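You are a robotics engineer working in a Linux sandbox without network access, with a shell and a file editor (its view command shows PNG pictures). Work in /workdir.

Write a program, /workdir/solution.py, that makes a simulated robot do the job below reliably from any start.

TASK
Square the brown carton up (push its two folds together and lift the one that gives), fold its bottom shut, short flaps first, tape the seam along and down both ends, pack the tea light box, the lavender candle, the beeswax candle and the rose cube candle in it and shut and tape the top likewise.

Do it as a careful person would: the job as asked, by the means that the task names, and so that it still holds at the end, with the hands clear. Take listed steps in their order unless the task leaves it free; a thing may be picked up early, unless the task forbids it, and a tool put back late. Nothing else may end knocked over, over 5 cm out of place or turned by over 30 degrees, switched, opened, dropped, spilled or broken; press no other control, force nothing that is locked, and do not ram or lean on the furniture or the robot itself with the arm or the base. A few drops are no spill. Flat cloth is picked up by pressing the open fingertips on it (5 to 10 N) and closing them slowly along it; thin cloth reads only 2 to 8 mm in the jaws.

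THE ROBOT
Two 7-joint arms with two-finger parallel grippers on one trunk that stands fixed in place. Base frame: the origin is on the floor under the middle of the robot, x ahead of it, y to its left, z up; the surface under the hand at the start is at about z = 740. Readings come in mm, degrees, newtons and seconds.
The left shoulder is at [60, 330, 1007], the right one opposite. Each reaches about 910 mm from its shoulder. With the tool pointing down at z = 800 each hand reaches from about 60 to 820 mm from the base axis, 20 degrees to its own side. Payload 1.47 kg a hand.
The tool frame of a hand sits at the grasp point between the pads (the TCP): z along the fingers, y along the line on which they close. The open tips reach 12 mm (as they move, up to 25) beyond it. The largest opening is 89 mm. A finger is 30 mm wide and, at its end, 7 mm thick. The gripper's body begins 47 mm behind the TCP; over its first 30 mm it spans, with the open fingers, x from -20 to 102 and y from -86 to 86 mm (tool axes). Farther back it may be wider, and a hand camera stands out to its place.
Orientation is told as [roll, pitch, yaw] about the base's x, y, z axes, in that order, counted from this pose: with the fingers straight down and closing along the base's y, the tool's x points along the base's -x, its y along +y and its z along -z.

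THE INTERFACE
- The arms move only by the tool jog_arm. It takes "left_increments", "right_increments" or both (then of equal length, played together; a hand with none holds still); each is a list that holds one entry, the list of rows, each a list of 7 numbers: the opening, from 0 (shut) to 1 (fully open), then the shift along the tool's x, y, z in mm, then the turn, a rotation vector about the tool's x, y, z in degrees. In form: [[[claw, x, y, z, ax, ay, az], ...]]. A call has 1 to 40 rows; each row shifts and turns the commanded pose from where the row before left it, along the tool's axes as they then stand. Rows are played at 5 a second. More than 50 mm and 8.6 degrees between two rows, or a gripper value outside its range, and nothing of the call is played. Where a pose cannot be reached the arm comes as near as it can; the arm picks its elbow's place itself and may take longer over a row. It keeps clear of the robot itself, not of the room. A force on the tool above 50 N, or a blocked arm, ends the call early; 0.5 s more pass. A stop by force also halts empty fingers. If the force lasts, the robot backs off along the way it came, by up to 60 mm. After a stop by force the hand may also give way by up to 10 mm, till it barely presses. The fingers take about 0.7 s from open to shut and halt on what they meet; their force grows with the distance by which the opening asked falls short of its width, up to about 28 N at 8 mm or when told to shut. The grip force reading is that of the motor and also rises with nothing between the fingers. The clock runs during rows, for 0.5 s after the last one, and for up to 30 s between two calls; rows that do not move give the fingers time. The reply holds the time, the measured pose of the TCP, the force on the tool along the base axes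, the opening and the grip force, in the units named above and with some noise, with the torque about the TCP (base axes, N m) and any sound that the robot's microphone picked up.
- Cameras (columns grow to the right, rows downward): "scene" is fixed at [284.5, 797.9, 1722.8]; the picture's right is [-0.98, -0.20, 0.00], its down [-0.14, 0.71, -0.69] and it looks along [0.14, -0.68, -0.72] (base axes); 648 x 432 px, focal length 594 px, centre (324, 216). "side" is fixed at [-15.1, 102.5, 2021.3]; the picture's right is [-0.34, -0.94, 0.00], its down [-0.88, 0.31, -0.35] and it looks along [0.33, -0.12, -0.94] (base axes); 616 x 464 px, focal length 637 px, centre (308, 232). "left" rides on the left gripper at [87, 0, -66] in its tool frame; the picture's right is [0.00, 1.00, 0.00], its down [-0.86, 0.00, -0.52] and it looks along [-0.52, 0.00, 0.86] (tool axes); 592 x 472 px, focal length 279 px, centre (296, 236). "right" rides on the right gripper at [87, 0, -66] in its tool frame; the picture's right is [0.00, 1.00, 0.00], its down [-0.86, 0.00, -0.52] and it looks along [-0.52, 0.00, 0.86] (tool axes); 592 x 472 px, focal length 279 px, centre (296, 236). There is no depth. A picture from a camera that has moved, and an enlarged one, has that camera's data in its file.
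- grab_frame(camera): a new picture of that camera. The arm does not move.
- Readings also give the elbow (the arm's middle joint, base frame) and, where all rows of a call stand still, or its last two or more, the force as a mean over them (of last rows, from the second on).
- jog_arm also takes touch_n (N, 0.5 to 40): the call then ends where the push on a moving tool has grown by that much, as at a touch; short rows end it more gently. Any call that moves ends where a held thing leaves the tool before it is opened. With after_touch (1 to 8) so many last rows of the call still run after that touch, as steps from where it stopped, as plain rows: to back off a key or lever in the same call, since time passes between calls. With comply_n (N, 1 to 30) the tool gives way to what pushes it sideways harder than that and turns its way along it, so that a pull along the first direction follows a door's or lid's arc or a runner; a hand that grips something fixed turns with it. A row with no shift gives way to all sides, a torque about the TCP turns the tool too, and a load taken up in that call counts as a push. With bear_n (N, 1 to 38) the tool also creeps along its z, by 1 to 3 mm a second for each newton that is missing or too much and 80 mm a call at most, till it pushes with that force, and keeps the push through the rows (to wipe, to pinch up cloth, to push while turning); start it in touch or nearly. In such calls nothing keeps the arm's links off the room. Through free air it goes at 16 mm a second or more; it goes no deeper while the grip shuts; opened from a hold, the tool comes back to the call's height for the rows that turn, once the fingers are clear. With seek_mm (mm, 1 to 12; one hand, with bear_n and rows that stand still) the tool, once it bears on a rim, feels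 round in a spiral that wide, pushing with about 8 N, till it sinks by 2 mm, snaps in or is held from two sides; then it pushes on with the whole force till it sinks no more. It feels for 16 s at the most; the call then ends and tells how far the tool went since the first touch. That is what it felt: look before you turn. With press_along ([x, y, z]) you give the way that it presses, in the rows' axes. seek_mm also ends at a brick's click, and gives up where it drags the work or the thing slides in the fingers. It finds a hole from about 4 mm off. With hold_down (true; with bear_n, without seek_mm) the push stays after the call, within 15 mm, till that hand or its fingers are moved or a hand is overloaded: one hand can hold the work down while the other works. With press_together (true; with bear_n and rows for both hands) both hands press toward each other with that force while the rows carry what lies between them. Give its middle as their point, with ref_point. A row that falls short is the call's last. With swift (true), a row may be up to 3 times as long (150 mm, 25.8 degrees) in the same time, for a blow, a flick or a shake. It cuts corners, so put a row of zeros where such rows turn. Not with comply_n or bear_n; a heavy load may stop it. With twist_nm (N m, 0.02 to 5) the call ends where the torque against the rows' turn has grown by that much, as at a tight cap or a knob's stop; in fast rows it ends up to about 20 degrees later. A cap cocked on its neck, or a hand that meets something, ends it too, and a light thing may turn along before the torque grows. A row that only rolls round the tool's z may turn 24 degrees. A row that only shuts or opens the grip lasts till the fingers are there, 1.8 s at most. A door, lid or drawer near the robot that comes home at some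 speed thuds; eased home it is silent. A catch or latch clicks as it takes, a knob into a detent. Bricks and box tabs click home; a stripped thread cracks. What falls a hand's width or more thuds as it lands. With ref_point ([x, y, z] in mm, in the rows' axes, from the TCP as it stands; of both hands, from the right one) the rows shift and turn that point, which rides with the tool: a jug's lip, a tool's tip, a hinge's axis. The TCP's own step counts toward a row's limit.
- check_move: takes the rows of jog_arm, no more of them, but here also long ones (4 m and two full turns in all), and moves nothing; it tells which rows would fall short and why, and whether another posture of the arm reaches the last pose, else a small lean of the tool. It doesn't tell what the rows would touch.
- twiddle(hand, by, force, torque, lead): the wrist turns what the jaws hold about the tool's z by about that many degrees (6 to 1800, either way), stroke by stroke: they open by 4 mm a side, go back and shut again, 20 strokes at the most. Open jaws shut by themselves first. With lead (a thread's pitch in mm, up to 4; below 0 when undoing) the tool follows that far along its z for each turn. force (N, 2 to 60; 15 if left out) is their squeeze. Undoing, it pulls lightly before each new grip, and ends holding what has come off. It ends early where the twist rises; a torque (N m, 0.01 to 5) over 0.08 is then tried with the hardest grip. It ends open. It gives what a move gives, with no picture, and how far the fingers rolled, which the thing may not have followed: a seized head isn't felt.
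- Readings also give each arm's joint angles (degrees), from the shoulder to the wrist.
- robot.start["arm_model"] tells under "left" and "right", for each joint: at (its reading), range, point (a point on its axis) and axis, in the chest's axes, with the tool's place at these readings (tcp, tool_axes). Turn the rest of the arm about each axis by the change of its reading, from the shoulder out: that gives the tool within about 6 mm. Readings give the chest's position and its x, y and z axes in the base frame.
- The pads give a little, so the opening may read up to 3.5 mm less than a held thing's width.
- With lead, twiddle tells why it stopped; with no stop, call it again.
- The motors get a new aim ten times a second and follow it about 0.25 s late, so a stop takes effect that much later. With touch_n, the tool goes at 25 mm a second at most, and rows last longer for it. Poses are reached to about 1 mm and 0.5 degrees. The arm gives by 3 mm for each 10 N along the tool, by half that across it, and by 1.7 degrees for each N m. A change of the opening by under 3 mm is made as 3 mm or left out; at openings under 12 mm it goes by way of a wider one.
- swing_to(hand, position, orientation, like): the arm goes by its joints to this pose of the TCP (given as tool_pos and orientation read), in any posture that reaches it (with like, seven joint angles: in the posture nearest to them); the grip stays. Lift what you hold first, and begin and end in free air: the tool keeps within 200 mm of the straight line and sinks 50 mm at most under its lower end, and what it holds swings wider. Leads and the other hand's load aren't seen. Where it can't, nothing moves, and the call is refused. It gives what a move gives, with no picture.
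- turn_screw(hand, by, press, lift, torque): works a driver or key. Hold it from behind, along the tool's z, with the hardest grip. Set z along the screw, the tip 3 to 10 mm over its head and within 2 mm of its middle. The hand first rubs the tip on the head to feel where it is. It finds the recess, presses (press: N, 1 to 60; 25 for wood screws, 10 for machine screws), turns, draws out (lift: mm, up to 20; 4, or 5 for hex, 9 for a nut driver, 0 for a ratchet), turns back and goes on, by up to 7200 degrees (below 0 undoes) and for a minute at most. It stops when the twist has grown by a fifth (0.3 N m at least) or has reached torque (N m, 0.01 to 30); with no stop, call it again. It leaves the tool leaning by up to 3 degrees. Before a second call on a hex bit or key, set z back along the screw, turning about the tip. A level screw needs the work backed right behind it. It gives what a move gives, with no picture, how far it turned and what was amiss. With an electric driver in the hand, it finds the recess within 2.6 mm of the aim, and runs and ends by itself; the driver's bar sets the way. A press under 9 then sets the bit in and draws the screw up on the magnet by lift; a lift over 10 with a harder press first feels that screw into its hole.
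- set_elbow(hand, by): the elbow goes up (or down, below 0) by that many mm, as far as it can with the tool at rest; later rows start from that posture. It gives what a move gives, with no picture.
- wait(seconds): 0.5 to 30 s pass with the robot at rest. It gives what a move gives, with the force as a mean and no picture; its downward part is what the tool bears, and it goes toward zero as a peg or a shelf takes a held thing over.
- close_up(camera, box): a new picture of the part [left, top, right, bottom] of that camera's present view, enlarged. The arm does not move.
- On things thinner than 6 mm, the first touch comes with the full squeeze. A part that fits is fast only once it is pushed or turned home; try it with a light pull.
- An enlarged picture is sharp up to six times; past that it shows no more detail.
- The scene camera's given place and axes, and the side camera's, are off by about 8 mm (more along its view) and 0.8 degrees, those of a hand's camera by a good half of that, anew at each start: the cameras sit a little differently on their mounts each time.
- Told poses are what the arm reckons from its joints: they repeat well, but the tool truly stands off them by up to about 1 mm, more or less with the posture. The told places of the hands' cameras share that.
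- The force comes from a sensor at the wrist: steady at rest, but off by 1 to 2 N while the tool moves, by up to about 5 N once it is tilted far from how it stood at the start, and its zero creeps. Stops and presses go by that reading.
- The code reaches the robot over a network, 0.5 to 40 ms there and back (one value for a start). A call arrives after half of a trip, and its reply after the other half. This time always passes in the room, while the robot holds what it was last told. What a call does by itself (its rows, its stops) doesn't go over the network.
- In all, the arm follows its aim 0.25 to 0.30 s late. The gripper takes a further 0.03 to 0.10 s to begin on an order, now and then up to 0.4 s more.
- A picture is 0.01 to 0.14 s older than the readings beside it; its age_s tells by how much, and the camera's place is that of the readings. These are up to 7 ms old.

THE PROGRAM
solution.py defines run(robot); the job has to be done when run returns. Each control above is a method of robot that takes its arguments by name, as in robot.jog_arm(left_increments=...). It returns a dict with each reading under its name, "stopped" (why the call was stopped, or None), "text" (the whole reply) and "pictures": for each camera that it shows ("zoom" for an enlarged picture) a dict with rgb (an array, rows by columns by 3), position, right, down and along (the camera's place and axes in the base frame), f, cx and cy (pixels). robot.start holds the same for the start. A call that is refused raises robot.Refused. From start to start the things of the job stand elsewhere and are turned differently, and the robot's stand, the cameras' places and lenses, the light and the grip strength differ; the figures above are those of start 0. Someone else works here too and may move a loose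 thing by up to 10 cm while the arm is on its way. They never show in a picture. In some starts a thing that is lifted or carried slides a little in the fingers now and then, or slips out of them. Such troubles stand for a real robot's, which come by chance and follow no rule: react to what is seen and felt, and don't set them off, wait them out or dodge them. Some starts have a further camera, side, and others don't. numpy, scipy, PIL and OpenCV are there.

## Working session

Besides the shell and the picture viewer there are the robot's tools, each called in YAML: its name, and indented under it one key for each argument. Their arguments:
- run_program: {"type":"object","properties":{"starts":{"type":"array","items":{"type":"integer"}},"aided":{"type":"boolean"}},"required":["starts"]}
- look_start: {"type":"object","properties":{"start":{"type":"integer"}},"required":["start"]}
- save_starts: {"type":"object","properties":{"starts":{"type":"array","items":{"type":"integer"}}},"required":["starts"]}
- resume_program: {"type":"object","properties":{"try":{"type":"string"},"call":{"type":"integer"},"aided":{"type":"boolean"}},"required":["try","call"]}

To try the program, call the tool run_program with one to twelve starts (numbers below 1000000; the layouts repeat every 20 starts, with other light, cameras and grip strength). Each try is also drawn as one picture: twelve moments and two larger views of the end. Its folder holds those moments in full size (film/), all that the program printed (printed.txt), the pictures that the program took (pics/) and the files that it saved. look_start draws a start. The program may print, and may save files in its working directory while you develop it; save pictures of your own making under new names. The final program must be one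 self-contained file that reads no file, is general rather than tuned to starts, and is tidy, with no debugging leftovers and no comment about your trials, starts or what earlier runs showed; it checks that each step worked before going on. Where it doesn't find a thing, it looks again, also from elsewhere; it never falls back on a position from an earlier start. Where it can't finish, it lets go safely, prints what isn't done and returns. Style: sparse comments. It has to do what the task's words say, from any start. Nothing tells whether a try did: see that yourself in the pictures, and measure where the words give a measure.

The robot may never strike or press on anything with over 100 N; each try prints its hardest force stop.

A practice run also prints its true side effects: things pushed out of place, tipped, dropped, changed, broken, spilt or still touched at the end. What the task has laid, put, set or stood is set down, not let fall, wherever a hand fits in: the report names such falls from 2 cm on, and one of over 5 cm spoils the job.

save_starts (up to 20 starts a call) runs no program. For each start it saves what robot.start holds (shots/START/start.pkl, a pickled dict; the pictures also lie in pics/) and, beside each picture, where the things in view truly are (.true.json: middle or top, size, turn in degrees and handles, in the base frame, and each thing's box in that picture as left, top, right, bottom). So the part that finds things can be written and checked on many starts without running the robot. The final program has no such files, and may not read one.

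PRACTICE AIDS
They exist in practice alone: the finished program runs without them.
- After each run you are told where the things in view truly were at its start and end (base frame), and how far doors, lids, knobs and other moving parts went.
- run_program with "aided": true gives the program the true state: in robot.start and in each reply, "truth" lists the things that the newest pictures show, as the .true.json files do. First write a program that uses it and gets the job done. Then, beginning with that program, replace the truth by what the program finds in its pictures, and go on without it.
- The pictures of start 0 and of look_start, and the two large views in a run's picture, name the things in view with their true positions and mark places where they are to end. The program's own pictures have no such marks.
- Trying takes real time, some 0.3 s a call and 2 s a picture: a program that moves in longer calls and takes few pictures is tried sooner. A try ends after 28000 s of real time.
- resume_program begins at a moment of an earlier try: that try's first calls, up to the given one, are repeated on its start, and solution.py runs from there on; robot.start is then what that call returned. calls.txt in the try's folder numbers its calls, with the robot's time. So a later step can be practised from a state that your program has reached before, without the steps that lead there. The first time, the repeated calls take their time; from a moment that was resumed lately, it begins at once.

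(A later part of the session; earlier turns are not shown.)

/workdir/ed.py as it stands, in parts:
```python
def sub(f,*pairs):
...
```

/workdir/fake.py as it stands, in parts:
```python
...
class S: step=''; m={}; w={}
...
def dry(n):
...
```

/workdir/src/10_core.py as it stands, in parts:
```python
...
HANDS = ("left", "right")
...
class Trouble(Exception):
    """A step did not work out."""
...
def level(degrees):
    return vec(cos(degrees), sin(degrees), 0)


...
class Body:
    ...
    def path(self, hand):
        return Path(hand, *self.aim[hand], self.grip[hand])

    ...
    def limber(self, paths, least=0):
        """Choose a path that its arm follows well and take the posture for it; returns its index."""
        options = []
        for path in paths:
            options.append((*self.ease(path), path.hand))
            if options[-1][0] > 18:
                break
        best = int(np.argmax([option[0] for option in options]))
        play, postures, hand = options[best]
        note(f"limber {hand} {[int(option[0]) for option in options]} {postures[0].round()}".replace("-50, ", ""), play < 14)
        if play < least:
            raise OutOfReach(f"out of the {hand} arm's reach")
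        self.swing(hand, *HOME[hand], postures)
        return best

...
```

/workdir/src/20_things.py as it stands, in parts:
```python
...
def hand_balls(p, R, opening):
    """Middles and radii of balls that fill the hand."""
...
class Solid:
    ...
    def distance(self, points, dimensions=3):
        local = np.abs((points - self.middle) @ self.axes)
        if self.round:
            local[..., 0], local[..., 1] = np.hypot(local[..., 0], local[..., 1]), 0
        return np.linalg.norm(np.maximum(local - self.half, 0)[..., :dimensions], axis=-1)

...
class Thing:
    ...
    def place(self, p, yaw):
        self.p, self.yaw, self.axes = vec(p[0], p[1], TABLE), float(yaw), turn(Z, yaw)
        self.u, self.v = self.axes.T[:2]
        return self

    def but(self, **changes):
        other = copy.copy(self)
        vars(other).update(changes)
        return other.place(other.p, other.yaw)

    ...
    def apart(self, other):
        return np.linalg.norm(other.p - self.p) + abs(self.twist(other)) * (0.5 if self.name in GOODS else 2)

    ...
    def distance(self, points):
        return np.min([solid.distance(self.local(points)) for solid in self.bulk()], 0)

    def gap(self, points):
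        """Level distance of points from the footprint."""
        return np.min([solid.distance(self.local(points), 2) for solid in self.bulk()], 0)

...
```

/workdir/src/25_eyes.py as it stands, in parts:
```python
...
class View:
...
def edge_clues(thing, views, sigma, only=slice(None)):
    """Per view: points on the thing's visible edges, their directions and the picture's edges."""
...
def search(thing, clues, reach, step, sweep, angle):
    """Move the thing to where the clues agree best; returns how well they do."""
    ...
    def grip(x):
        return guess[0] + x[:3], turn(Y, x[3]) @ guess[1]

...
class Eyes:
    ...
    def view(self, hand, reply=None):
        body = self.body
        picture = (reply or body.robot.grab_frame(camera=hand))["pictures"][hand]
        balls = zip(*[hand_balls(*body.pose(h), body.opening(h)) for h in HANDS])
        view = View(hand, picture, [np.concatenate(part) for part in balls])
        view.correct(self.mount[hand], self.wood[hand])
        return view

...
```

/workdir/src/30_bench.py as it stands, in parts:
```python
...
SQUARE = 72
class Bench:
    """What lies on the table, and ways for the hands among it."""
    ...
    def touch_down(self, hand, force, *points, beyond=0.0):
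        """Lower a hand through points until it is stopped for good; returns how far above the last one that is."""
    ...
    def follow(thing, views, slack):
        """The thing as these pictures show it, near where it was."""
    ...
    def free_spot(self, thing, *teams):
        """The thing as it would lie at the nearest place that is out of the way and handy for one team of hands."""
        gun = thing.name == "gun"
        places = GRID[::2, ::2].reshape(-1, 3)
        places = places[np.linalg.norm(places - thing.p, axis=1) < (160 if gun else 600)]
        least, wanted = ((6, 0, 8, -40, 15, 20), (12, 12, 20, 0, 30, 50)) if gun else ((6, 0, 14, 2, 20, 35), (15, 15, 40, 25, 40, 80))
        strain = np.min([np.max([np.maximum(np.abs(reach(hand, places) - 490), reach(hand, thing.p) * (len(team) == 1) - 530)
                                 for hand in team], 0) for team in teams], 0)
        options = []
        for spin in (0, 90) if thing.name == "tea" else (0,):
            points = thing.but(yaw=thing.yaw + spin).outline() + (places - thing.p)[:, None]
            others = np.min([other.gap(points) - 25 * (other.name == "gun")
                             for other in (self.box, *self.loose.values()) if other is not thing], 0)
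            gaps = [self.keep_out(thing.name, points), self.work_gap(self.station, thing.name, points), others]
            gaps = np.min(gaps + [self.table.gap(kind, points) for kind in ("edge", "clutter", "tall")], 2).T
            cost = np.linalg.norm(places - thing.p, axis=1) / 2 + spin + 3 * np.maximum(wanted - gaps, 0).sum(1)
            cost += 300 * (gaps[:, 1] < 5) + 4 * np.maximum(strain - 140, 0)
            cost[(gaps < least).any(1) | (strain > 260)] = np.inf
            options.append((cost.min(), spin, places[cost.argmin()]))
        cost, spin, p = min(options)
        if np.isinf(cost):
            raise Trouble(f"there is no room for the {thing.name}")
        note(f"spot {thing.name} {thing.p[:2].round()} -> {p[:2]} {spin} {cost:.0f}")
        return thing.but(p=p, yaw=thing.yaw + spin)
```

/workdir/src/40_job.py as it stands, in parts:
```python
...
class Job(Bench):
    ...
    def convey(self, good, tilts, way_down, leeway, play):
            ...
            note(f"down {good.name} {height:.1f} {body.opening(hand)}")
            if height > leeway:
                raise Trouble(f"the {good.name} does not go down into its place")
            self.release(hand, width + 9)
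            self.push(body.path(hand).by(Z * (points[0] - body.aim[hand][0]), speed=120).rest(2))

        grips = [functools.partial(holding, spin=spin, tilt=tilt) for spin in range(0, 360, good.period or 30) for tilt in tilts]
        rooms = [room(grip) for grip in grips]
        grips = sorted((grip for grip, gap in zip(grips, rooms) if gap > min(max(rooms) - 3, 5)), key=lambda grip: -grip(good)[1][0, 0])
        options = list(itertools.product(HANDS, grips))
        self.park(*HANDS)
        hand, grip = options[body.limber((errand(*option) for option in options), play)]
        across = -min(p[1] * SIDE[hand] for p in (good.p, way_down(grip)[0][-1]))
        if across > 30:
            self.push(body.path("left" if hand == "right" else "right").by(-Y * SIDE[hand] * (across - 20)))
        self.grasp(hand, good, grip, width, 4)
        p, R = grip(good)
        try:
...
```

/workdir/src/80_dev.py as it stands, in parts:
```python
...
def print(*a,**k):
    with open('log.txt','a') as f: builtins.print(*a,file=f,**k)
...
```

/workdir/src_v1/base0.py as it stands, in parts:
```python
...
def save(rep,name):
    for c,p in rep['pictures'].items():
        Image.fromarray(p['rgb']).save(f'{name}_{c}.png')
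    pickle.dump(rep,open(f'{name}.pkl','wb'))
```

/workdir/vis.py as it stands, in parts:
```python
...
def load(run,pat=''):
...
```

```bash
cd /workdir; cat src/80_dev.py; cat build.py; cat q.sh; cat dry.sh; cat ed.py; cat fake.py
```

```text
# ---------------------------------------------------------------- DEV
import pickle,builtins,time,zlib,base64,traceback
from PIL import Image
np.set_printoptions(precision=1, suppress=True, linewidth=260)
class D: T={}; fresh=set(); calls=0; t=0.0; job=None; n=0; said={}; t0=time.time()
def print(*a,**k):
    with open('log.txt','a') as f: builtins.print(*a,file=f,**k)
def note(text,show=True):
    if show: print(f'{D.t:4.0f}',text)
NAMES={'tea':'tea light box','lavender':'lavender candle','beeswax':'beeswax candle','rose':'rose cube candle','gun':'red tape gun','carton':'brown carton'}
class Spy:
    def __init__(s,robot):
        s.r=robot; s.Refused=robot.Refused; s.start=dict(robot.start); s.start.setdefault('arm_model',MODEL); s.see(s.start)
    def see(s,rep):
        D.t=rep.get('time',D.t)
        if 'truth' not in rep: return
        new={t['name']:t for t in rep['truth']}
        for k,n in NAMES.items():
            if n in new and n in D.T and D.job:
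                d=np.linalg.norm(vec(*new[n]['centre'])-D.T[n]['centre']); j=D.job
                if d>12 and not (j.held and j.taken.name==k) and not (k=='carton' and any(f.name in('handle','square') for f in traceback.extract_stack()) and not any(f.name=='gather' for f in traceback.extract_stack())):
                    r=rep if 'time' in rep else j.body.last
                    note(f"!!JUMP {k} {d:.0f} {D.T[n]['centre']}->{new[n]['centre']} yaw {D.T[n]['yaw']}->{new[n]['yaw']} fresh={n in D.fresh} call {D.calls} dist {[(int(np.linalg.norm(vec(*q[h+'_tool_pos'])-D.T[n]['centre']))) for q in (j.body.last,r) for h in HANDS]} {[f.name for f in traceback.extract_stack()][-9:-4]}")
        D.T.update(new); D.fresh=set(new)
    def __getattr__(s,name):
        def call(**k):
            D.calls+=1; rep=getattr(s.r,name)(**k); s.see(rep); st=rep.get('stopped')
            for l in rep['text'].splitlines():
                if 'out of reach' in l: note('REACH '+l[:170])
            if 'time' in rep:
                with open('jogs.pkl','ab') as f: pickle.dump((D.calls,name,k,{a:b for a,b in rep.items() if a not in('pictures','text')},[f.name for f in traceback.extract_stack() if hasattr(Job,f.name)]),f)
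            if st and 'as was asked' not in st: note(f'STOP {name} {st[:120]}','left the tool' not in st or D.job.held)
            h=set(re.findall(r'\w+',rep.get('heard') or ''))-{'rip','snap'}
            if h: note(f'HEARD {h}')
            return rep
        return call
def true_thing(x):
    t=D.T.get(NAMES[x.name])
    if not t: return None
    y=x.but(p=t['centre'],yaw=t['yaw'])
    if x.name=='gun': y.place(y.at(-93.3,-16.8),y.yaw)
    if x.name=='carton':
        y.place(y.p,x.yaw+x.twist(y)); y.place(y.p-y.axes@x.solids()[0].middle,y.yaw)
    return y
def error(x):
    y=true_thing(x)
    if y is None: return f'at {x.p[:2].round()} {x.yaw:.0f}'
    return f"err {(x.p-y.p)[:2]} {y.twist(x):.1f}"+('' if NAMES[x.name] in D.fresh else ' stale')+(f" tilt {D.T[NAMES[x.name]]['tilt']}" if x.name!='carton' and D.T[NAMES[x.name]]['tilt']>2 else '')
def state(flaps=False):
    s=''
    if 'brown carton' in D.T:
        c=D.T['brown carton']; s+=f"C{[int(v) for v in c['centre']]} y{c['yaw']:.0f} t{c['tilt']} "
    for n,v in sorted(D.T.items()):
        if n.startswith('brown carton ') and 'now' in v and n in D.fresh:
            w=n.split()[2:]
            if (w[1]==D.job.box.upper_end() and flaps) or (w[1]=='wall' and (not flaps or abs(v['now']-90)>2)): s+=w[0][0].upper()+w[1][0]+f"={v['now']:.0f} "
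    return s
def gun_true(j):
    if 'red tape gun' not in D.fresh: return ''
    g=D.T['red tape gun']; p,R=j.body.pose('right'); at,A=j.gun_grip; G=R@A.T
    return f"resid {G.T@(vec(*g['centre'])-p)+at-(93.3,16.8,29)} {[G.T@(vec(*h)-p)+at-(0,0,29) for h in g.get('handles',[])]}"
_view=Eyes.view
def _saved(self,hand):
    rep=self.body.robot.grab_frame(camera=hand); v=_view(self,hand,rep); D.n+=1; b=self.body; j=D.job
    pic=dict(rep['pictures'][hand]); where=[f.name for f in traceback.extract_stack() if hasattr(Job,f.name) and f.name!='attempt']
    name=f"v{D.n:03d}_{where[0]}_{where[-1]}_{hand}" if where else f'v{D.n:03d}_{hand}'
    Image.fromarray(pic.pop('rgb')).save(name+'.png')
    with open('views.pkl','ab') as f: pickle.dump(dict(name=name,hand=hand,pic=pic,poses=[(*b.pose(h),b.opening(h)) for h in HANDS],mount=self.mount[hand],wood=self.wood[hand],T=dict(D.T),fresh=D.fresh,box=dict(vars(j.box)),t=D.t),f)
    return v
Eyes.view=_saved
def freeze(j,k):
    st=dict(k=k,box=vars(j.box),loose={n:vars(t) for n,t in j.loose.items()},station=vars(j.station),gun_place=vars(j.gun_place),
            maps={n:m.astype(np.int16) for n,m in j.table.maps.items()},mount=j.eyes.mount,wood=j.eyes.wood,calls=D.calls,ends=j.ends,bed=vars(j.bed))
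    pickle.dump(st,open(f'state{k}.pkl','wb'))
def thaw(j,st):
    vars(j.box).update(st['box']); j.station=j.box.but(**st['station']); j.gun_place=j.loose['gun'].but(**st['gun_place'])
    j.loose={n:j.loose[n].but(**v) for n,v in st['loose'].items()}; j.table=Table.__new__(Table); j.table.maps=st['maps']
    j.eyes.mount,j.eyes.wood=st['mount'],st['wood']; D.calls=st['calls']; j.ends=st.get('ends',1); j.bed=j.box.but(**st['bed']); return st['k']
def run(robot):
    j=D.job=Job(Spy(robot)); first=thaw(j,pickle.loads(zlib.decompress(base64.b64decode(STATE)))) if STATE else 0
    try:
        if not STATE:
            j.take_stock(); freeze(j,0); note(f'station {j.station.p[:2]} box {j.box.p[:2]} {j.box.yaw:.0f}')
        for k,(name,step) in list(enumerate(j.steps()))[first:LAST+1]:
            fresh=j.looked is j.body.last; j.body.wait()
            if fresh: j.looked=j.body.last
            freeze(j,k); note(f'#### {k} {name} (call {D.calls}, real {time.time()-D.t0:.0f})')
            if not j.attempt(step):
                j.give_up(); note(f'GAVE UP {name}'); builtins.print('GAVE UP',name); break
        else: j.park(*HANDS)
    except Exception as e:
        note(f'CRASH {e!r} {[(f.name,f.lineno) for f in traceback.extract_tb(e.__traceback__)]}'); builtins.print('CRASH')
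    j.body.wait(); note(f'END {state(True)} real {time.time()-D.t0:.0f} cpu {time.process_time():.0f}')
"""build.py final | dev LAST [statefile]"""
import sys,glob,pickle,zlib,base64,re
s=''.join(open(f).read() for f in sorted(glob.glob('src/[1-7]*.py')))
if sys.argv[1]=='final':
    s=re.sub(r'(?m)^ *note\(.*\n','',s).replace('def view(self, hand, reply=None)','def view(self, hand)').replace('(reply or body.robot.grab_frame(camera=hand))','body.robot.grab_frame(camera=hand)')
else:
    m=pickle.load(open('shots/0/start.pkl','rb'))['arm_model']
    st=base64.b64encode(zlib.compress(open(sys.argv[3],'rb').read())) if len(sys.argv)>3 else None
    s+=open('src/80_dev.py').read()+f'\nMODEL={m!r}\nLAST={int(sys.argv[2])}\nSTATE={st!r}\n'
open('solution.py','w').write(s)
compile(s,'solution.py','exec')
for R in $(ls -d /workdir/runs/$1*); do echo "== $(basename $R)"; grep -E "${2:-Trouble|JUMP|STOP|HEARD|CRASH|GAVE|NOTICED|REACH|END}" $R/log.txt | sed 's/  */ /g;s/\[ /[/g;s/\.0\b//g' | cut -c1-${4:-170} | head -${3:-14}; done
export OMP_NUM_THREADS=1; cd /workdir; (python3 fake.py $1 > /tmp/a 2>&1 & python3 fake.py $2 > /tmp/b 2>&1; wait; cat /tmp/a /tmp/b | sed 's/  */ /g;s/\[ /[/g;s/\.\([] ]\)/\1/g;s/ the / /g' | cut -c1-130 | tr '\n' ';' | sed 's/==/\n==/g')
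def sub(f,*pairs):
    import glob
    f=glob.glob(f'/workdir/src/{f}*.py')[0] if f[0].isdigit() else f; s=open(f).read()
    for a,b in zip(pairs[::2],pairs[1::2]):
        if isinstance(a,tuple):
            i=s.index(a[0]); k=s.index(a[1],i) if a[1] else len(s); s=s[:i]+b+s[k:]
        else:
            assert s.count(a)==1,(s.count(a),a)
            s=s.replace(a,b)
    open(f,'w').write(s)
"""Offline dry run: kinematics only."""
import sys,glob,pickle,json,time,builtins
src=''.join(open(f).read() for f in sorted(glob.glob('/workdir/src/[1-7]*.py')))
src=src.replace('beside(-5, *rises)','beside(-2, *rises)').replace('-12, 12)','0, 0)')
open('/tmp/fake_src.py','w').write(src); exec(compile(src,'/tmp/fake_src.py','exec'))
np.set_printoptions(precision=0,suppress=True,linewidth=200)
V=len(sys.argv)<3
def note(t,show=True):
    if t.startswith('spot'): print('   ',t[5:])
    if show and (t.startswith(('limber','glide')) and (V or t.startswith('limber') and (max(eval(t[t.index('['):t.index(']')+1]))<8 or float(t[:-1].split()[-2])<0))): print('    ',S.step,t)
def error(x): return ''
def state(x=0): return ''
def gun_true(j): return ''
NAMES={'tea':'tea light box','lavender':'lavender candle','beeswax':'beeswax candle','rose':'rose cube candle','gun':'red tape gun','carton':'brown carton'}
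class S: step=''; m={}; w={}
def low(k,v):
    if v<S.m.get(k,1e9): S.m[k]=v; S.w[k]=([f.name for f in __import__('traceback').extract_stack() if hasattr(Job,f.name) or f.name=='glide'],dict(S.r.q))
class Fake:
    class Refused(Exception): pass
    def __init__(s,n):
        s.start=pickle.load(open(f'shots/{n}/start.pkl','rb')); s.t=0; ch=np.array(s.start['chest position'])
        s.c={h:Chain(s.start['arm_model'][h],ch) for h in HANDS}; s.q={h:np.array(s.start[h+'_joint angles']) for h in HANDS}
        s.o={h:89. for h in HANDS}; s.aim={h:s.fk(h) for h in HANDS}; s.start.update(s.reply()); s.j=None
    def fk(s,h): p,R=s.c[h].forward(s.q[h][None])[:2]; return p[0],R[0]
    def reply(s):
        r=dict(time=s.t,stopped=None)
        for h in HANDS:
            p,R=s.fk(h); r.update({h+'_tool_pos':p,h+'_orientation':Rotation.from_matrix(R@DOWN).as_euler('xyz',degrees=True),h+'_wrist_force':np.zeros(3),h+'_opening':s.o[h],h+'_joint angles':s.q[h]})
        return r
    def watch(s):
        L=[]
        for h in HANDS:
            p,R,J,_=s.c[h].forward(s.q[h][None]); B,r=hand_balls(p[0],R[0],s.o[h]); A=np.vstack([np.linspace(J[0,1],J[0,3],5),np.linspace(J[0,3],J[0,5],7)])
            L.append((np.vstack([B,A]),np.r_[r,np.full(12,50)])); B,r=L[-1]
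            lf=s.leaf.distance(B)-r; low('leaf',lf.min())
            if s.j and s.j.table:
                for t in s.j.loose.values():
                    if t is not s.j.taken and t is not getattr(s.j,'target',0): low('thing',(t.distance(B)-r).min())
        low('arms',(cdist(L[0][0],L[1][0])-L[0][1][:,None]-L[1][1]).min())
    def jog_arm(s,**k):
        n=max(len(v[0]) for a,v in k.items() if a.endswith('increments'))
        for i in range(n):
            for h in HANDS:
                if h+'_increments' in k:
                    row=np.array(k[h+'_increments'][0][i]); p,R=s.aim[h]
                    assert np.linalg.norm(row[1:4])<=50 and np.linalg.norm(row[4:])<=8.6,row
                    s.aim[h]=p+R@row[1:4],R@from_rotvec(row[4:]); s.o[h]=row[0]*SPAN
                    if getattr(s,'w',None) and s.w[0]==h: s.o[h]=max(s.o[h],s.w[1])
                    if np.abs(row[1:]).max()>1e-6:
                        Q,pl=s.c[h].solve(*s.aim[h],s.q[h][None],3); dq=np.abs(Q[0]-s.q[h]).max(); s.q[h]=Q[0]; low(h,pl[0])
                        if V and pl[0]<0: print('       bad',h,int(pl[0]),s.aim[h][0],Q[0],terms(s.c[h],Q[0]),int(dq),[f.name for f in __import__('traceback').extract_stack()][-7:-4])
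            if i%2==0: s.watch()
        s.t+=n/5+.5; return s.reply()
    def wait(s,seconds): s.t+=seconds+.5; return s.reply()
    def swing_to(s,hand,position,orientation,like):
        q0=s.q[hand]
        for q in np.linspace(q0,like,6): s.q[hand]=q; s.watch()
        s.aim[hand]=s.fk(hand); s.t+=3; return s.reply()
class Dry(Job):
    def survey(s,*things):
        s.scan(SURVEY) if [s.body.unwind(h) for h in HANDS] else 0
        if s.table is None:
            for x in things:
                t=s.T[NAMES[x.name]]; x.place(t['centre'],t['yaw'])
                if x.name=='gun': x.place(x.at(-93.3,-16.8),x.yaw)
                if x.name=='carton': x.place(x.at(65,0),x.yaw)
    def inspect(s,slack=0,lookout=None):
        s.push(*[s.travel(h,*(lookout or s.overlook)(h)).rest(2) for h in HANDS]); s.looked=s.body.last
    def follow(s,t,v,k): return t.but()
    def feel_table(s,h): return 0
    def bear(s,*a): pass
    def check_gun(s): pass
    def grasp(s,hand,thing,pose,width,sq): s.target=thing; s.body.robot.w=hand,width; super().grasp(hand,thing,pose,width,sq)
    def release(s,*a): super().release(*a); s.body.robot.w=None
    def lay(s,toward,force,*marks):
        for m in marks: s.roll(m)
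        return vec(*marks[-1])
    def handle(s,goal):
        f=s.body.force; s.body.force=lambda h: -SIDE[h]*s.box.u*9 if sys._getframe(1).f_code.co_name=='squeeze' else f(h)
        try: super().handle(goal)
        finally: s.body.force=f
def measure_shear(*a): pass
def measure_flaps(box,v,which,*a): return [box.upper_flaps()[k] for k in which]
def bare_seam(*a): return 0
def fit(*a): return 1
Eyes.view=lambda *a:None
def terms(c,q):
    p,R,P,A=c.forward(q[None]); J=np.concatenate([np.cross(A,p[:,None]-P)/300,A],2)[0]; P=P[0]
    t=np.r_[q-c.low,c.high-q,(np.linalg.norm(P[5]-P[1])-222)/2,(P[3,2]-P[1,2]+30)/4,(P[5,2]-TABLE-100)/2,200*np.sqrt(np.linalg.eigvalsh(J.T@J)[0]+1e-4)-20]
    return ([f'J{i}lo' for i in range(1,8)]+[f'J{i}hi' for i in range(1,8)]+['near','elbow','wrist','sing'])[t.argmin()],int(t.min())
_ease=Body.ease
def ease(s,path):
    pl,Q=_ease(s,path)
    if V and pl<8:
        c=s.chain[path.hand]; q=Q[:1]; w=(99,)
        for i,(p,R,_) in enumerate(path.rows):
            q2,x=c.solve(p,R,q,3); x=min(x[0],60-2*np.abs(q2-q).max()); q=q2
            if x<w[0]: w=(int(x),i,len(path.rows),p,R[:,2]*10,q[0],terms(c,q[0]))
        print('      worst',*w)
    return pl,Q
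Body.ease=ease
def dry(n):
    maps,T=pickle.load(open(f'lay/{n%20}.pkl','rb'))
    r=S.r=Fake(n); j=r.j=Dry(r); j.T=T; L=T.get('carton leaflet',dict(yaw=0,centre=(3000,0,0))); A=turn(Z,L['yaw'])
    r.leaf=Solid(vec(*L['centre'])-A[:,1]*28,(420,6,297),A@turn(X,-27))
    def init(s,views,things): s.maps=maps
    Table.__init__=init; print('==',n); t0=time.time()
    for name,step in [('begin',lambda:0)]+j.steps():
        S.step=name; S.m={}; j.target=j.taken=None
        try:
            if j.table is None: j.take_stock()
            j.make_room()
            try: step()
            except OutOfReach: step()
        except Trouble as e: print('    TROUBLE',name,e); break
        if name=='begin': print('    station',j.station.p[:2],'box',j.box.p[:2],j.box.yaw,*((j.bed.p-j.box.p,j.bed.yaw) if j.bed.apart(j.box) else ()))
        bad={k:int(v) for k,v in S.m.items() if V or v<dict(arms=25,leaf=10,thing=3).get(k,3)}
        if bad: print(f'  {r.t:4.0f} {name}: {bad}',*[S.w['arms']]*(V and 'tape' in name),*[S.w.get('thing',[0])[0]]*bool(V and S.m.get('thing',9)<3))
    print(f'  done {r.t:.0f}s cpu {time.time()-t0:.0f}')
for n in sys.argv[1:]: dry(int(n))
```

```bash
cd /workdir; cat vis.py; ls runs | tail -12; ls runs/055*53*/ | head -80 | tr '\n' ' '; nproc; free -g | head -2
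```

```text
import glob,pickle,sys,time,os
os.environ.setdefault('OMP_NUM_THREADS','1')
from PIL import Image
_s=''.join(open(f).read() for f in sorted(glob.glob('/workdir/src/[1-4]*.py'))); open('/tmp/vis_src.py','w').write(_s); exec(compile(_s,'/tmp/vis_src.py','exec'))
np.set_printoptions(precision=1,suppress=True,linewidth=200)
def note(t,f=1): pass
NAMES={'tea':'tea light box','lavender':'lavender candle','beeswax':'beeswax candle','rose':'rose cube candle','gun':'red tape gun','carton':'brown carton'}
def true(T,n,box=None):
    t=T[NAMES[n]]; x=Thing(n,t['centre'],t['yaw'])
    if n=='gun': x.place(x.at(-93.3,-16.8),x.yaw)
    if n=='carton':
        box=box or Carton(x.p,x.yaw); x=box.but().adopt(x); x.place(x.p-x.axes@x.solids()[0].middle,x.yaw)
    return x
def load(run,pat=''):
    V=[]
    with open(glob.glob(f'/workdir/runs/{run}/views.pkl')[0],'rb') as f:
        while True:
            try: d=pickle.load(f)
            except EOFError: break
            if not re.search(pat,d['name']): continue
            rgb=np.array(Image.open(f"/workdir/runs/{run}/{d['name']}.png"))
            v=View(d['hand'],dict(d['pic'],rgb=rgb),[np.concatenate(p) for p in zip(*[hand_balls(*q) for q in d['poses']])]); v.correct(d['mount'],d['wood'])
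            v.rgb,v.d,v.T,v.name=rgb,d,d['T'],d['name']; v.box=Carton((0,0),0).but(**d['box']); V.append(v)
    return V
def draw(view,things,size=None,scale=3):
    im=cv2.resize(view.rgb,None,fx=scale,fy=scale,interpolation=cv2.INTER_CUBIC); A=[]
    for t in things:
        for _,P,_,_ in edge_clues(t,[view],1):
            uv=(view.project(t.p+P@t.axes.T)+.5)*scale; A.append(uv)
            for q in uv: cv2.circle(im,(int(q[0]),int(q[1])),max(1,scale//3),(0,255,255),-1)
    if size:
        A=np.vstack(A); c=(A.max(0)+A.min(0))/2; r=int(np.ptp(A,axis=0).max()*1.25)
        im=cv2.resize(cv2.getRectSubPix(im,(r,r),(float(c[0]),float(c[1]))),(size,size),interpolation=cv2.INTER_AREA)
    return im
def sheet(ims,cols,scale=1):
    ims=[cv2.resize(i,ims[0].shape[1::-1]) for i in ims]; ims=ims+[ims[0]*0]*(-len(ims)%cols)
    im=np.vstack([np.hstack(ims[i:i+cols]) for i in range(0,len(ims),cols)])
    Image.fromarray(cv2.resize(im,None,fx=scale,fy=scale,interpolation=cv2.INTER_AREA)).save('/workdir/v/m.png')
051_start9
052_start2
052_start4
052_start8
053_start2
054_start2
055_start50
055_start51
055_start53
055_start55
055_start56
055_start58
calls.txt film film.png jogs.pkl log.txt pics printed.txt solution.py state0.pkl state1.pkl state10.pkl state11.pkl state12.pkl state13.pkl state14.pkl state2.pkl state3.pkl state4.pkl state5.pkl state6.pkl state7.pkl state8.pkl state9.pkl v001_take_stock_scan_left.png v002_take_stock_scan_right.png v003_take_stock_scan_left.png v004_take_stock_scan_right.png v005_take_stock_scan_left.png v006_take_stock_scan_right.png v007_take_stock_scan_left.png v008_take_stock_scan_right.png v009_make_room_grasp_right.png v010_make_room_check_gun_right.png v011_square_inspect_left.png v012_square_inspect_right.png v013_square_inspect_left.png v014_square_inspect_right.png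 v015_make_room_inspect_left.png v016_make_room_inspect_right.png v017_make_room_inspect_left.png v018_make_room_inspect_right.png v019_turn_over_inspect_left.png v020_turn_over_inspect_right.png v021_turn_over_inspect_left.png v022_turn_over_inspect_right.png v023_fold_short_inspect_left.png v024_fold_short_inspect_right.png v025_fold_short_inspect_left.png v026_fold_short_inspect_right.png v027_fold_long_inspect_left.png v028_fold_long_inspect_right.png v029_fold_long_inspect_left.png v030_fold_long_inspect_right.png v031_tape_grasp_right.png v032_tape_check_gun_right.png v033_tape_hold_shut_left.png v034_tape_check_gun_right.png v035_tape_check_gun_right.png v036_tape_check_gun_right.png v037_tape_inspect_left.png v038_tape_inspect_right.png v039_turn_over_inspect_left.png v040_turn_over_inspect_right.png v041_turn_over_inspect_left.png v042_turn_over_inspect_right.png v043_turn_over_inspect_left.png v044_turn_over_inspect_right.png v045_turn_over_inspect_left.png v046_turn_over_inspect_right.png v047_spread_long_inspect_left.png v048_spread_long_inspect_right.png v049_spread_long_inspect_left.png v050_spread_long_inspect_right.png v051_pack_grasp_right.png v052_take_stock_scan_left.png v053_take_stock_scan_right.png v054_take_stock_scan_left.png v055_take_stock_scan_right.png v056_take_stock_scan_left.png v057_take_stock_scan_right.png 2
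               total        used        free      shared  buff/cache   available
Mem:               3           0           3           0           0           3
```

```bash
cd /workdir; export OMP_NUM_THREADS=1; python3 fake.py 11 2>&1 | cut -c1-190 | tail -22
```

```text
== 11
    gun [ 430. -483.] -> [ 490. -500.] 0 31
    tea [550.   0.] -> [600.  10.] 0 385
    station [ 485. -135.] box [ 500. -233.] -88.0
    80 begin: {'left': 12, 'leaf': 2200, 'arms': 121, 'right': 22, 'thing': 23}
   164 square the carton up: {'leaf': 2233, 'thing': 27, 'arms': 154, 'left': 34, 'right': 19}
    tea [600.  10.] -> [ 490. -390.] 0 207
      worst -50 23 118 [592.  46. 887.] [-4.  0. -9.] [ 24.  68.   0.  25.   9. 114. 175.] ('sing', -16)
      worst -50 23 84 [587. -41. 918.] [-4.  0. -9.] [ 24.  58.  -1.  37.  13. 108. 175.] ('sing', -3)
     turn its bottom up limber left [-50] [ -1. -13.   1. 121.   0.  73.  -0.]
    TROUBLE turn its bottom up out of the left arm's reach
  done 168s cpu 6
```

```bash
cd /workdir; export OMP_NUM_THREADS=1; sed 's/^for n in sys.argv.*//' fake.py > /tmp/f2.py; cat >> /tmp/f2.py <<'E'
_room=Bench.room
def room(s,p,R,o,but):
    g=_room(s,p,R,o,but); balls,r=hand_balls(p,R,o)
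    print('room',p,R[:,0]*10,R[:,2]*10,int(g),{t.name:int((t.distance(balls)-r).min()) for t in (s.box,*s.loose.values())}); return g
Bench.room=room
V=False
dry(11)
for k,t in S.r.j.loose.items(): print(k,t.p,t.yaw)
E
python3 /tmp/f2.py 2>&1 | cut -c1-200 | tail -24; python3 - <<'E'
import pickle,numpy as np
from PIL import Image
m,T=pickle.load(open('/workdir/lay/11.pkl','rb'))
im=np.dstack([(m[k]>0)*255 for k in ('edge','clutter','tall')]).astype(np.uint8)[::-1,::-1]
Image.fromarray(im).resize((780,570),0).save('/workdir/v/m.png')
print({k:(v['centre'],v.get('yaw')) for k,v in T.items() if 'centre' in v and not k.startswith('brown carton ')})
E
```

```text
room [558.  -1. 779.] [-9.  1.  5.] [-5.  0. -9.] 34 {'carton': 34, 'gun': 358, 'tea': 2, 'rose': 36, 'lavender': 130, 'beeswax': 44}
room [608.   9. 779.] [-9.  1.  5.] [-5.  0. -9.] 18 {'carton': 42, 'gun': 366, 'tea': -5, 'rose': 81, 'lavender': 179, 'beeswax': 18}
room [550.   0. 781.] [10. -1.  0.] [  0.  -0. -10.] 35 {'carton': 36, 'gun': 366, 'tea': 4, 'rose': 35, 'lavender': 129, 'beeswax': 58}
room [600.  10. 781.] [10. -1.  0.] [  0.  -0. -10.] 22 {'carton': 43, 'gun': 370, 'tea': -6, 'rose': 79, 'lavender': 167, 'beeswax': 22}
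room [542.   1. 779.] [ 9. -1.  5.] [ 5. -0. -9.] 24 {'carton': 34, 'gun': 376, 'tea': 2, 'rose': 24, 'lavender': 72, 'beeswax': 62}
room [592.  11. 779.] [ 9. -1.  5.] [ 5. -0. -9.] 25 {'carton': 43, 'gun': 375, 'tea': -6, 'rose': 59, 'lavender': 104, 'beeswax': 25}
    station [ 485. -135.] box [ 500. -233.] -88.0
    tea [600.  10.] -> [ 490. -390.] 0 207
room [600.  10. 781.] [-10.   1.   0.] [ -0.   0. -10.] 22 {'carton': 51, 'gun': 370, 'tea': 4, 'rose': 77, 'lavender': 115, 'beeswax': 22}
room [ 490. -390.  781.] [-10.   1.   0.] [ -0.   0. -10.] -5 {'carton': -5, 'gun': 46, 'tea': 316, 'rose': 373, 'lavender': 361, 'beeswax': 412}
room [608.   9. 779.] [-9.  1.  5.] [-5.  0. -9.] 18 {'carton': 52, 'gun': 366, 'tea': 2, 'rose': 81, 'lavender': 179, 'beeswax': 18}
room [ 498. -391.  779.] [-9.  1.  5.] [-5.  0. -9.] -1 {'carton': -1, 'gun': 44, 'tea': 312, 'rose': 375, 'lavender': 374, 'beeswax': 404}
room [600.  10. 781.] [10. -1.  0.] [  0.  -0. -10.] 22 {'carton': 51, 'gun': 370, 'tea': 4, 'rose': 79, 'lavender': 167, 'beeswax': 22}
room [ 490. -390.  781.] [10. -1.  0.] [  0.  -0. -10.] -5 {'carton': -5, 'gun': 46, 'tea': 316, 'rose': 373, 'lavender': 361, 'beeswax': 412}
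room [592.  11. 779.] [ 9. -1.  5.] [ 5. -0. -9.] 25 {'carton': 54, 'gun': 375, 'tea': 2, 'rose': 59, 'lavender': 104, 'beeswax': 25}
room [ 482. -389.  779.] [ 9. -1.  5.] [ 5. -0. -9.] -9 {'carton': -9, 'gun': 41, 'tea': 321, 'rose': 372, 'lavender': 349, 'beeswax': 420}
     turn its bottom up limber left [-50] [ -1. -13.   1. 121.   0.  73.  -0.]
    TROUBLE turn its bottom up out of the left arm's reach
  done 168s cpu 6
gun [ 490. -500.  740.] -7.0
tea [600.  10. 740.] 176.0
rose [492.  81. 740.] -103.0
lavender [381.  56. 740.] 5.0
beeswax [626.  99. 740.] 131.0
{'brown carton': ([498.0, -168.0, 742.0], -88.0), 'tea light box': ([550.0, 0.0, 758.0], 176.0), 'lavender candle': ([381.0, 56.0, 760.0], 5.0), 'beeswax candle': ([626.0, 99.0, 757.0], 131.0), 'rose cube candle': ([492.0, 81.0, 758.0], -103.0), 'red tape gun': ([525.0, -478.0, 769.0], -7.0), 'brown wax sponge': ([568.0, -611.0, 747.0], 0.0)}
```

View /workdir/v/m.png

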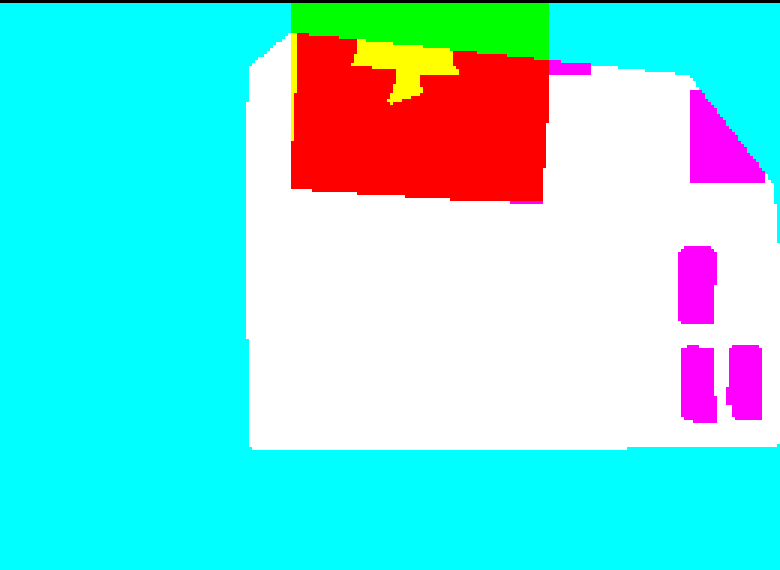

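```bash
cd /workdir; export OMP_NUM_THREADS=1; cat > t.py <<'E'
from ed import sub
sub('30','''others = np.min([other.gap(points) - 25 * (other.name == "gun")
                             for other in (self.box, *self.loose.values()) if other is not thing], 0)''',
'''others = np.min([other.gap(points) - berth.get(other.name, 0)
                             for other in (self.box, *self.loose.values()) if other is not thing], 0)''',
'''        options = []
        for spin in (0, 90)''','''        berth, options = {"gun": 25, "carton": 45 * (self.box.shear >= SQUARE and not gun)}, []
        for spin in (0, 90)''')
sub('40','''        grips = sorted((grip for grip, gap in zip(grips, rooms) if gap > min(max(rooms) - 3, 5)), key=lambda grip: -grip(good)[1][0, 0])
''','''        enough = min(max(rooms) - 3 - 2 * self.mishaps, 5)
        grips = sorted((grip for grip, gap in zip(grips, rooms) if gap > enough), key=lambda grip: -grip(good)[1][0, 0])
''')
E
python3 t.py; cat > t2.py <<'E'
from vis import *
rng=np.random.default_rng(0)
for run in sorted(os.listdir('runs')):
    if not run.startswith(('055','052','054')) or not os.path.exists(f'runs/{run}/views.pkl'): continue
    for v in load(run,'pack_(follow|convey|deliver)'):
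        if v.d['poses'][HANDS.index(v.hand)][2]>66 and 0: continue
        out=[]
        for k in range(3):
            b=v.box.but()
            if k: b.place(b.p+level(rng.uniform(0,360))*rng.uniform(25,90),b.yaw)
            t0=time.time(); clues=edge_clues(b,[v],2.5)
            near,far=b.but(),b.but()
            a=search(near,clues,8,4,2,2); c=search(far,clues,100,4,4,4)
            out.append(f'{a:5.0f} {c/a:4.2f} {far.apart(b):4.0f}')
        print(run[-3:],v.name[:4],v.hand[0],int(v.d['poses'][HANDS.index(v.hand)][2]),' | '.join(out),f'{time.time()-t0:.1f}')
E
python3 t2.py
```

```text
rt4 v050 r 41    63 1.00    0 |     2 18.00   43 |     5 12.43   25 0.3
rt4 v053 l 44    93 1.00    0 |    39 2.24   86 |    25 2.53   71 0.2
rt4 v056 l 56    67 1.00    0 |    12 4.61   87 |    46 1.26   30 0.2
rt4 v059 l 48   131 1.00    0 |    60 1.99   26 |    29 3.53   36 0.2
t53 v061 r 41    48 1.00    4 |     4 14.76   62 |    32 1.66   51 0.2
t53 v064 l 44    86 1.00    0 |    17 4.56   32 |    10 5.85   68 0.2
t53 v067 l 56    62 1.00    0 |    14 3.81   51 |     7 7.78   92 0.2
t53 v070 l 49   120 1.00    0 |    19 3.60   66 |   -10 -7.81   52 0.2
t55 v062 l 41    47 1.00    0 |    17 3.35   71 |     8 5.37   45 0.2
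t55 v065 l 44    80 1.00    0 |    11 3.92   84 |     7 10.90   48 0.2
t55 v075 l 44    78 1.00    0 |     4 11.73   45 |     1 56.04   49 0.2
t55 v085 l 44    79 1.00    0 |    13 3.81   82 |    -2 -31.26   64 0.3
t55 v095 l 44    79 1.00    0 |     4 13.07   79 |    52 1.38   41 0.2
t55 v105 l 44    79 1.00    0 |    47 1.72   28 |    39 1.47   38 0.3
t55 v115 l 44    77 1.00    0 |    17 2.51   76 |    56 1.29   24 0.3
```

```bash
cd /workdir; export OMP_NUM_THREADS=1; cat > t.py <<'E'
from ed import sub
sub('25','''def fit(thing, views, reach, sweep):''','''def displaced(thing, view):
    """Whether the edges in a picture that shows only a part of the thing put it elsewhere."""
    found = thing.but()
    search(found, edge_clues(thing, [view], 2.5), 100, 4, 3, 3)
    return found.apart(thing) > 16


def fit(thing, views, reach, sweep):''')
sub('40','''            if not self.box.gap(points[-1]):
                self.follow(self.box, [self.eyes.view(hand)], 10)
''','''            if not self.box.gap(points[-1]) and displaced(self.box, self.eyes.view(hand)):
                raise Trouble("the carton is not where it was")
''','''        height = self.touch_down("right", 3, p, beyond=7)
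''','''        self.touch_down("right", 3, p, beyond=7)
''','gun down {height:.1f} ','gun down ')
E
python3 t.py; sh dry.sh "0 1 2 3 4 11" "5 6 7 8 9 10"
```

```text
== 0; gun [339 -368] -> [400 -430] 0 43; lavender [266 120] -> [260 160] 0 21; station [465 -125] box [333 -104] -71.0 [0 0 0] -87.0; rose [551 45] -> [580 130] 0 68;Traceback (most recent call last):; File "/workdir/fake.py", line 120, in <module>; for n in sys.argv[1:]: dry(int(n)); ~~~^^^^^^^^; File "/workdir/fake.py", line 113, in dry; try: step(); ~~~~^^; File "/tmp/fake_src.py", line 1818, in pack; hand = self.convey(good, [tilt], way_down, 19 if self.mishaps < 2 else 40, 5 + self.mishaps); File "/tmp/fake_src.py", line 1785, in convey; deliver(*way_down(grip), leeway); ~~~~~~~^^^^^^^^^^^^^^^^^^^^^^^^^; File "/tmp/fake_src.py", line 1762, in deliver; if not self.box.gap(points[-1]) and displaced(self.box, self.eyes.view(hand)):; ~~~~~~~~~^^^^^^^^^^^^^^^^^^^^^^^^^^^^^^^^; File "/tmp/fake_src.py", line 699, in displaced; search(found, edge_clues(thing, [view], 2.5), 100, 4, 3, 3); ~~~~~~~~~~^^^^^^^^^^^^^^^^^^^^; File "/tmp/fake_src.py", line 654, in edge_clues; eye = thing.local(view.eye); ^^^^^^^^;AttributeError: 'NoneType' object has no attribute 'eye';
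== 5; tea [487 -12] -> [660 50] 0 349; station [485 -125] box [512 -255] -94.0; beeswax [594 -8] -> [640 -460] 0 244; lavender [374 1] -> [340 50] 0 75;Traceback (most recent call last):; File "/workdir/fake.py", line 120, in <module>; for n in sys.argv[1:]: dry(int(n)); ~~~^^^^^^^^; File "/workdir/fake.py", line 113, in dry; try: step(); ~~~~^^; File "/tmp/fake_src.py", line 1818, in pack; hand = self.convey(good, [tilt], way_down, 19 if self.mishaps < 2 else 40, 5 + self.mishaps); File "/tmp/fake_src.py", line 1785, in convey; deliver(*way_down(grip), leeway); ~~~~~~~^^^^^^^^^^^^^^^^^^^^^^^^^; File "/tmp/fake_src.py", line 1762, in deliver; if not self.box.gap(points[-1]) and displaced(self.box, self.eyes.view(hand)):; ~~~~~~~~~^^^^^^^^^^^^^^^^^^^^^^^^^^^^^^^^; File "/tmp/fake_src.py", line 699, in displaced; search(found, edge_clues(thing, [view], 2.5), 100, 4, 3, 3); ~~~~~~~~~~^^^^^^^^^^^^^^^^^^^^; File "/tmp/fake_src.py", line 654, in edge_clues; eye = thing.local(view.eye); ^^^^^^^^;AttributeError: 'NoneType' object has no attribute 'eye';
```

```bash
cd /workdir; sed -i 's/^def bare_seam.*/def bare_seam(*a): return 0\ndef displaced(*a): return 0/' fake.py; sh dry.sh "0 1 2 3 4 11" "5 6 7 8 9 10"; python3 build.py dev 99
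```

```text
== 0; gun [339 -368] -> [400 -430] 0 43; lavender [266 120] -> [260 160] 0 21; station [465 -125] box [333 -104] -71.0 [0 0 0] -87.0; rose [551 45] -> [580 130] 0 68; done 1065s cpu 15;
== 1; gun [332 -481] -> [350 -520] 0 39; station [465 -155] box [370 -243] -72.0 [0 40 0] -72.0; rose [517 -103] -> [630 60] 0 102; beeswax [540 35] -> [520 90] 0 29; done 1078s cpu 14;
== 2; station [485 -145] box [482 -185] -75.0 [0 40 0] -75.0; done 898s cpu 13;
== 3; gun [353 -408] -> [400 -430] 0 26; tea [454 71] -> [450 130] 0 45; rose [561 22] -> [360 70] 0 103; station [465 -125] box [407 -184] -125.0 [40 60 0] -117.0; square carton up limber right [6] [-80 -38 62 118 33 83 -28]; done 1053s cpu 14;
== 4; lavender [429 107] -> [400 120] 0 16; station [485 -125] box [476 -124] -95.0; done 947s cpu 13;
== 11; gun [430 -483] -> [490 -500] 0 31; tea [550 0] -> [600 10] 0 385; station [485 -135] box [500 -233] -88.0; tea [600 10] -> [490 -410] 0 274; 563 turn it upright: {'thing': -7}; done 1027s cpu 15;
== 5; tea [487 -12] -> [660 50] 0 349; station [485 -125] box [512 -255] -94.0; beeswax [594 -8] -> [640 -460] 0 244; lavender [374 1] -> [340 50] 0 75; done 1002s cpu 17;
== 6; gun [311 -492] -> [360 -510] 0 28; lavender [270 39] -> [250 80] 0 29; station [465 -155] box [336 -179] -85.0; rose [506 -78] -> [640 90] 0 113; 569 turn it upright: {'thing': -7}; done 1039s cpu 14;
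== 7; station [485 -125] box [514 -183] -94.0; pack tea limber left [1, 1, -7, -6] [1 -13 -0 121 -0 73 0]; tea [626 74] -> [520 130] 0 258; 565 pack tea: {'thing': -4}; pack rose limber left [-50] [-1 -13 1 121 0 73 -0]; rose [744 -42] -> [530 110] 0 248; pack beeswax limber left [-50] [-1 -13 1 121 0 73 -0]; beeswax [763 72] -> [510 110] 0 128; done 991s cpu 16;
== 8; rose [458 12] -> [450 70] 0 29; station [475 -145] box [420 -200] -90.0; 137 square carton up: {'left': -50}; tea [599 -99] -> [660 80] 0 213; done 965s cpu 13;
== 9; tea [446 109] -> [560 120] 0 64; lavender [632 -34] -> [460 130] 0 131; station [465 -155] box [499 -131] -82.0; done 982s cpu 14;
== 10; gun [387 -455] -> [380 -470] 0 36; beeswax [553 54] -> [520 120] 0 37; station [465 -125] box [534 -176] -95.0; done 992s cpu 14;
```

```bash
cd /workdir; export OMP_NUM_THREADS=1; grep -c displaced solution.py; tail -2 solution.py | cut -c1-50; python3 fake.py 8 2>&1 | cut -c1-190 | grep -E "bad|square" | head -8; python3 fake.py 6 2>&1 | grep upright | cut -c1-200
```

```text
2
LAST=99
STATE=None
       bad left -50 [420.  -9. 927.] [-48. -13.  79. 133.  63.  48. -11.] ('sing', 12) 18 ['<module>', 'dry', 'square']
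   137 square the carton up: {'leaf': 174, 'thing': 12, 'arms': 154, 'left': -50, 'right': 15}
   569 turn it upright: {'leaf': 31, 'thing': -7, 'arms': 198, 'left': 20, 'right': 21} ['turn_over', 'handle', 'handle', 'both', 'push', 'push']
```

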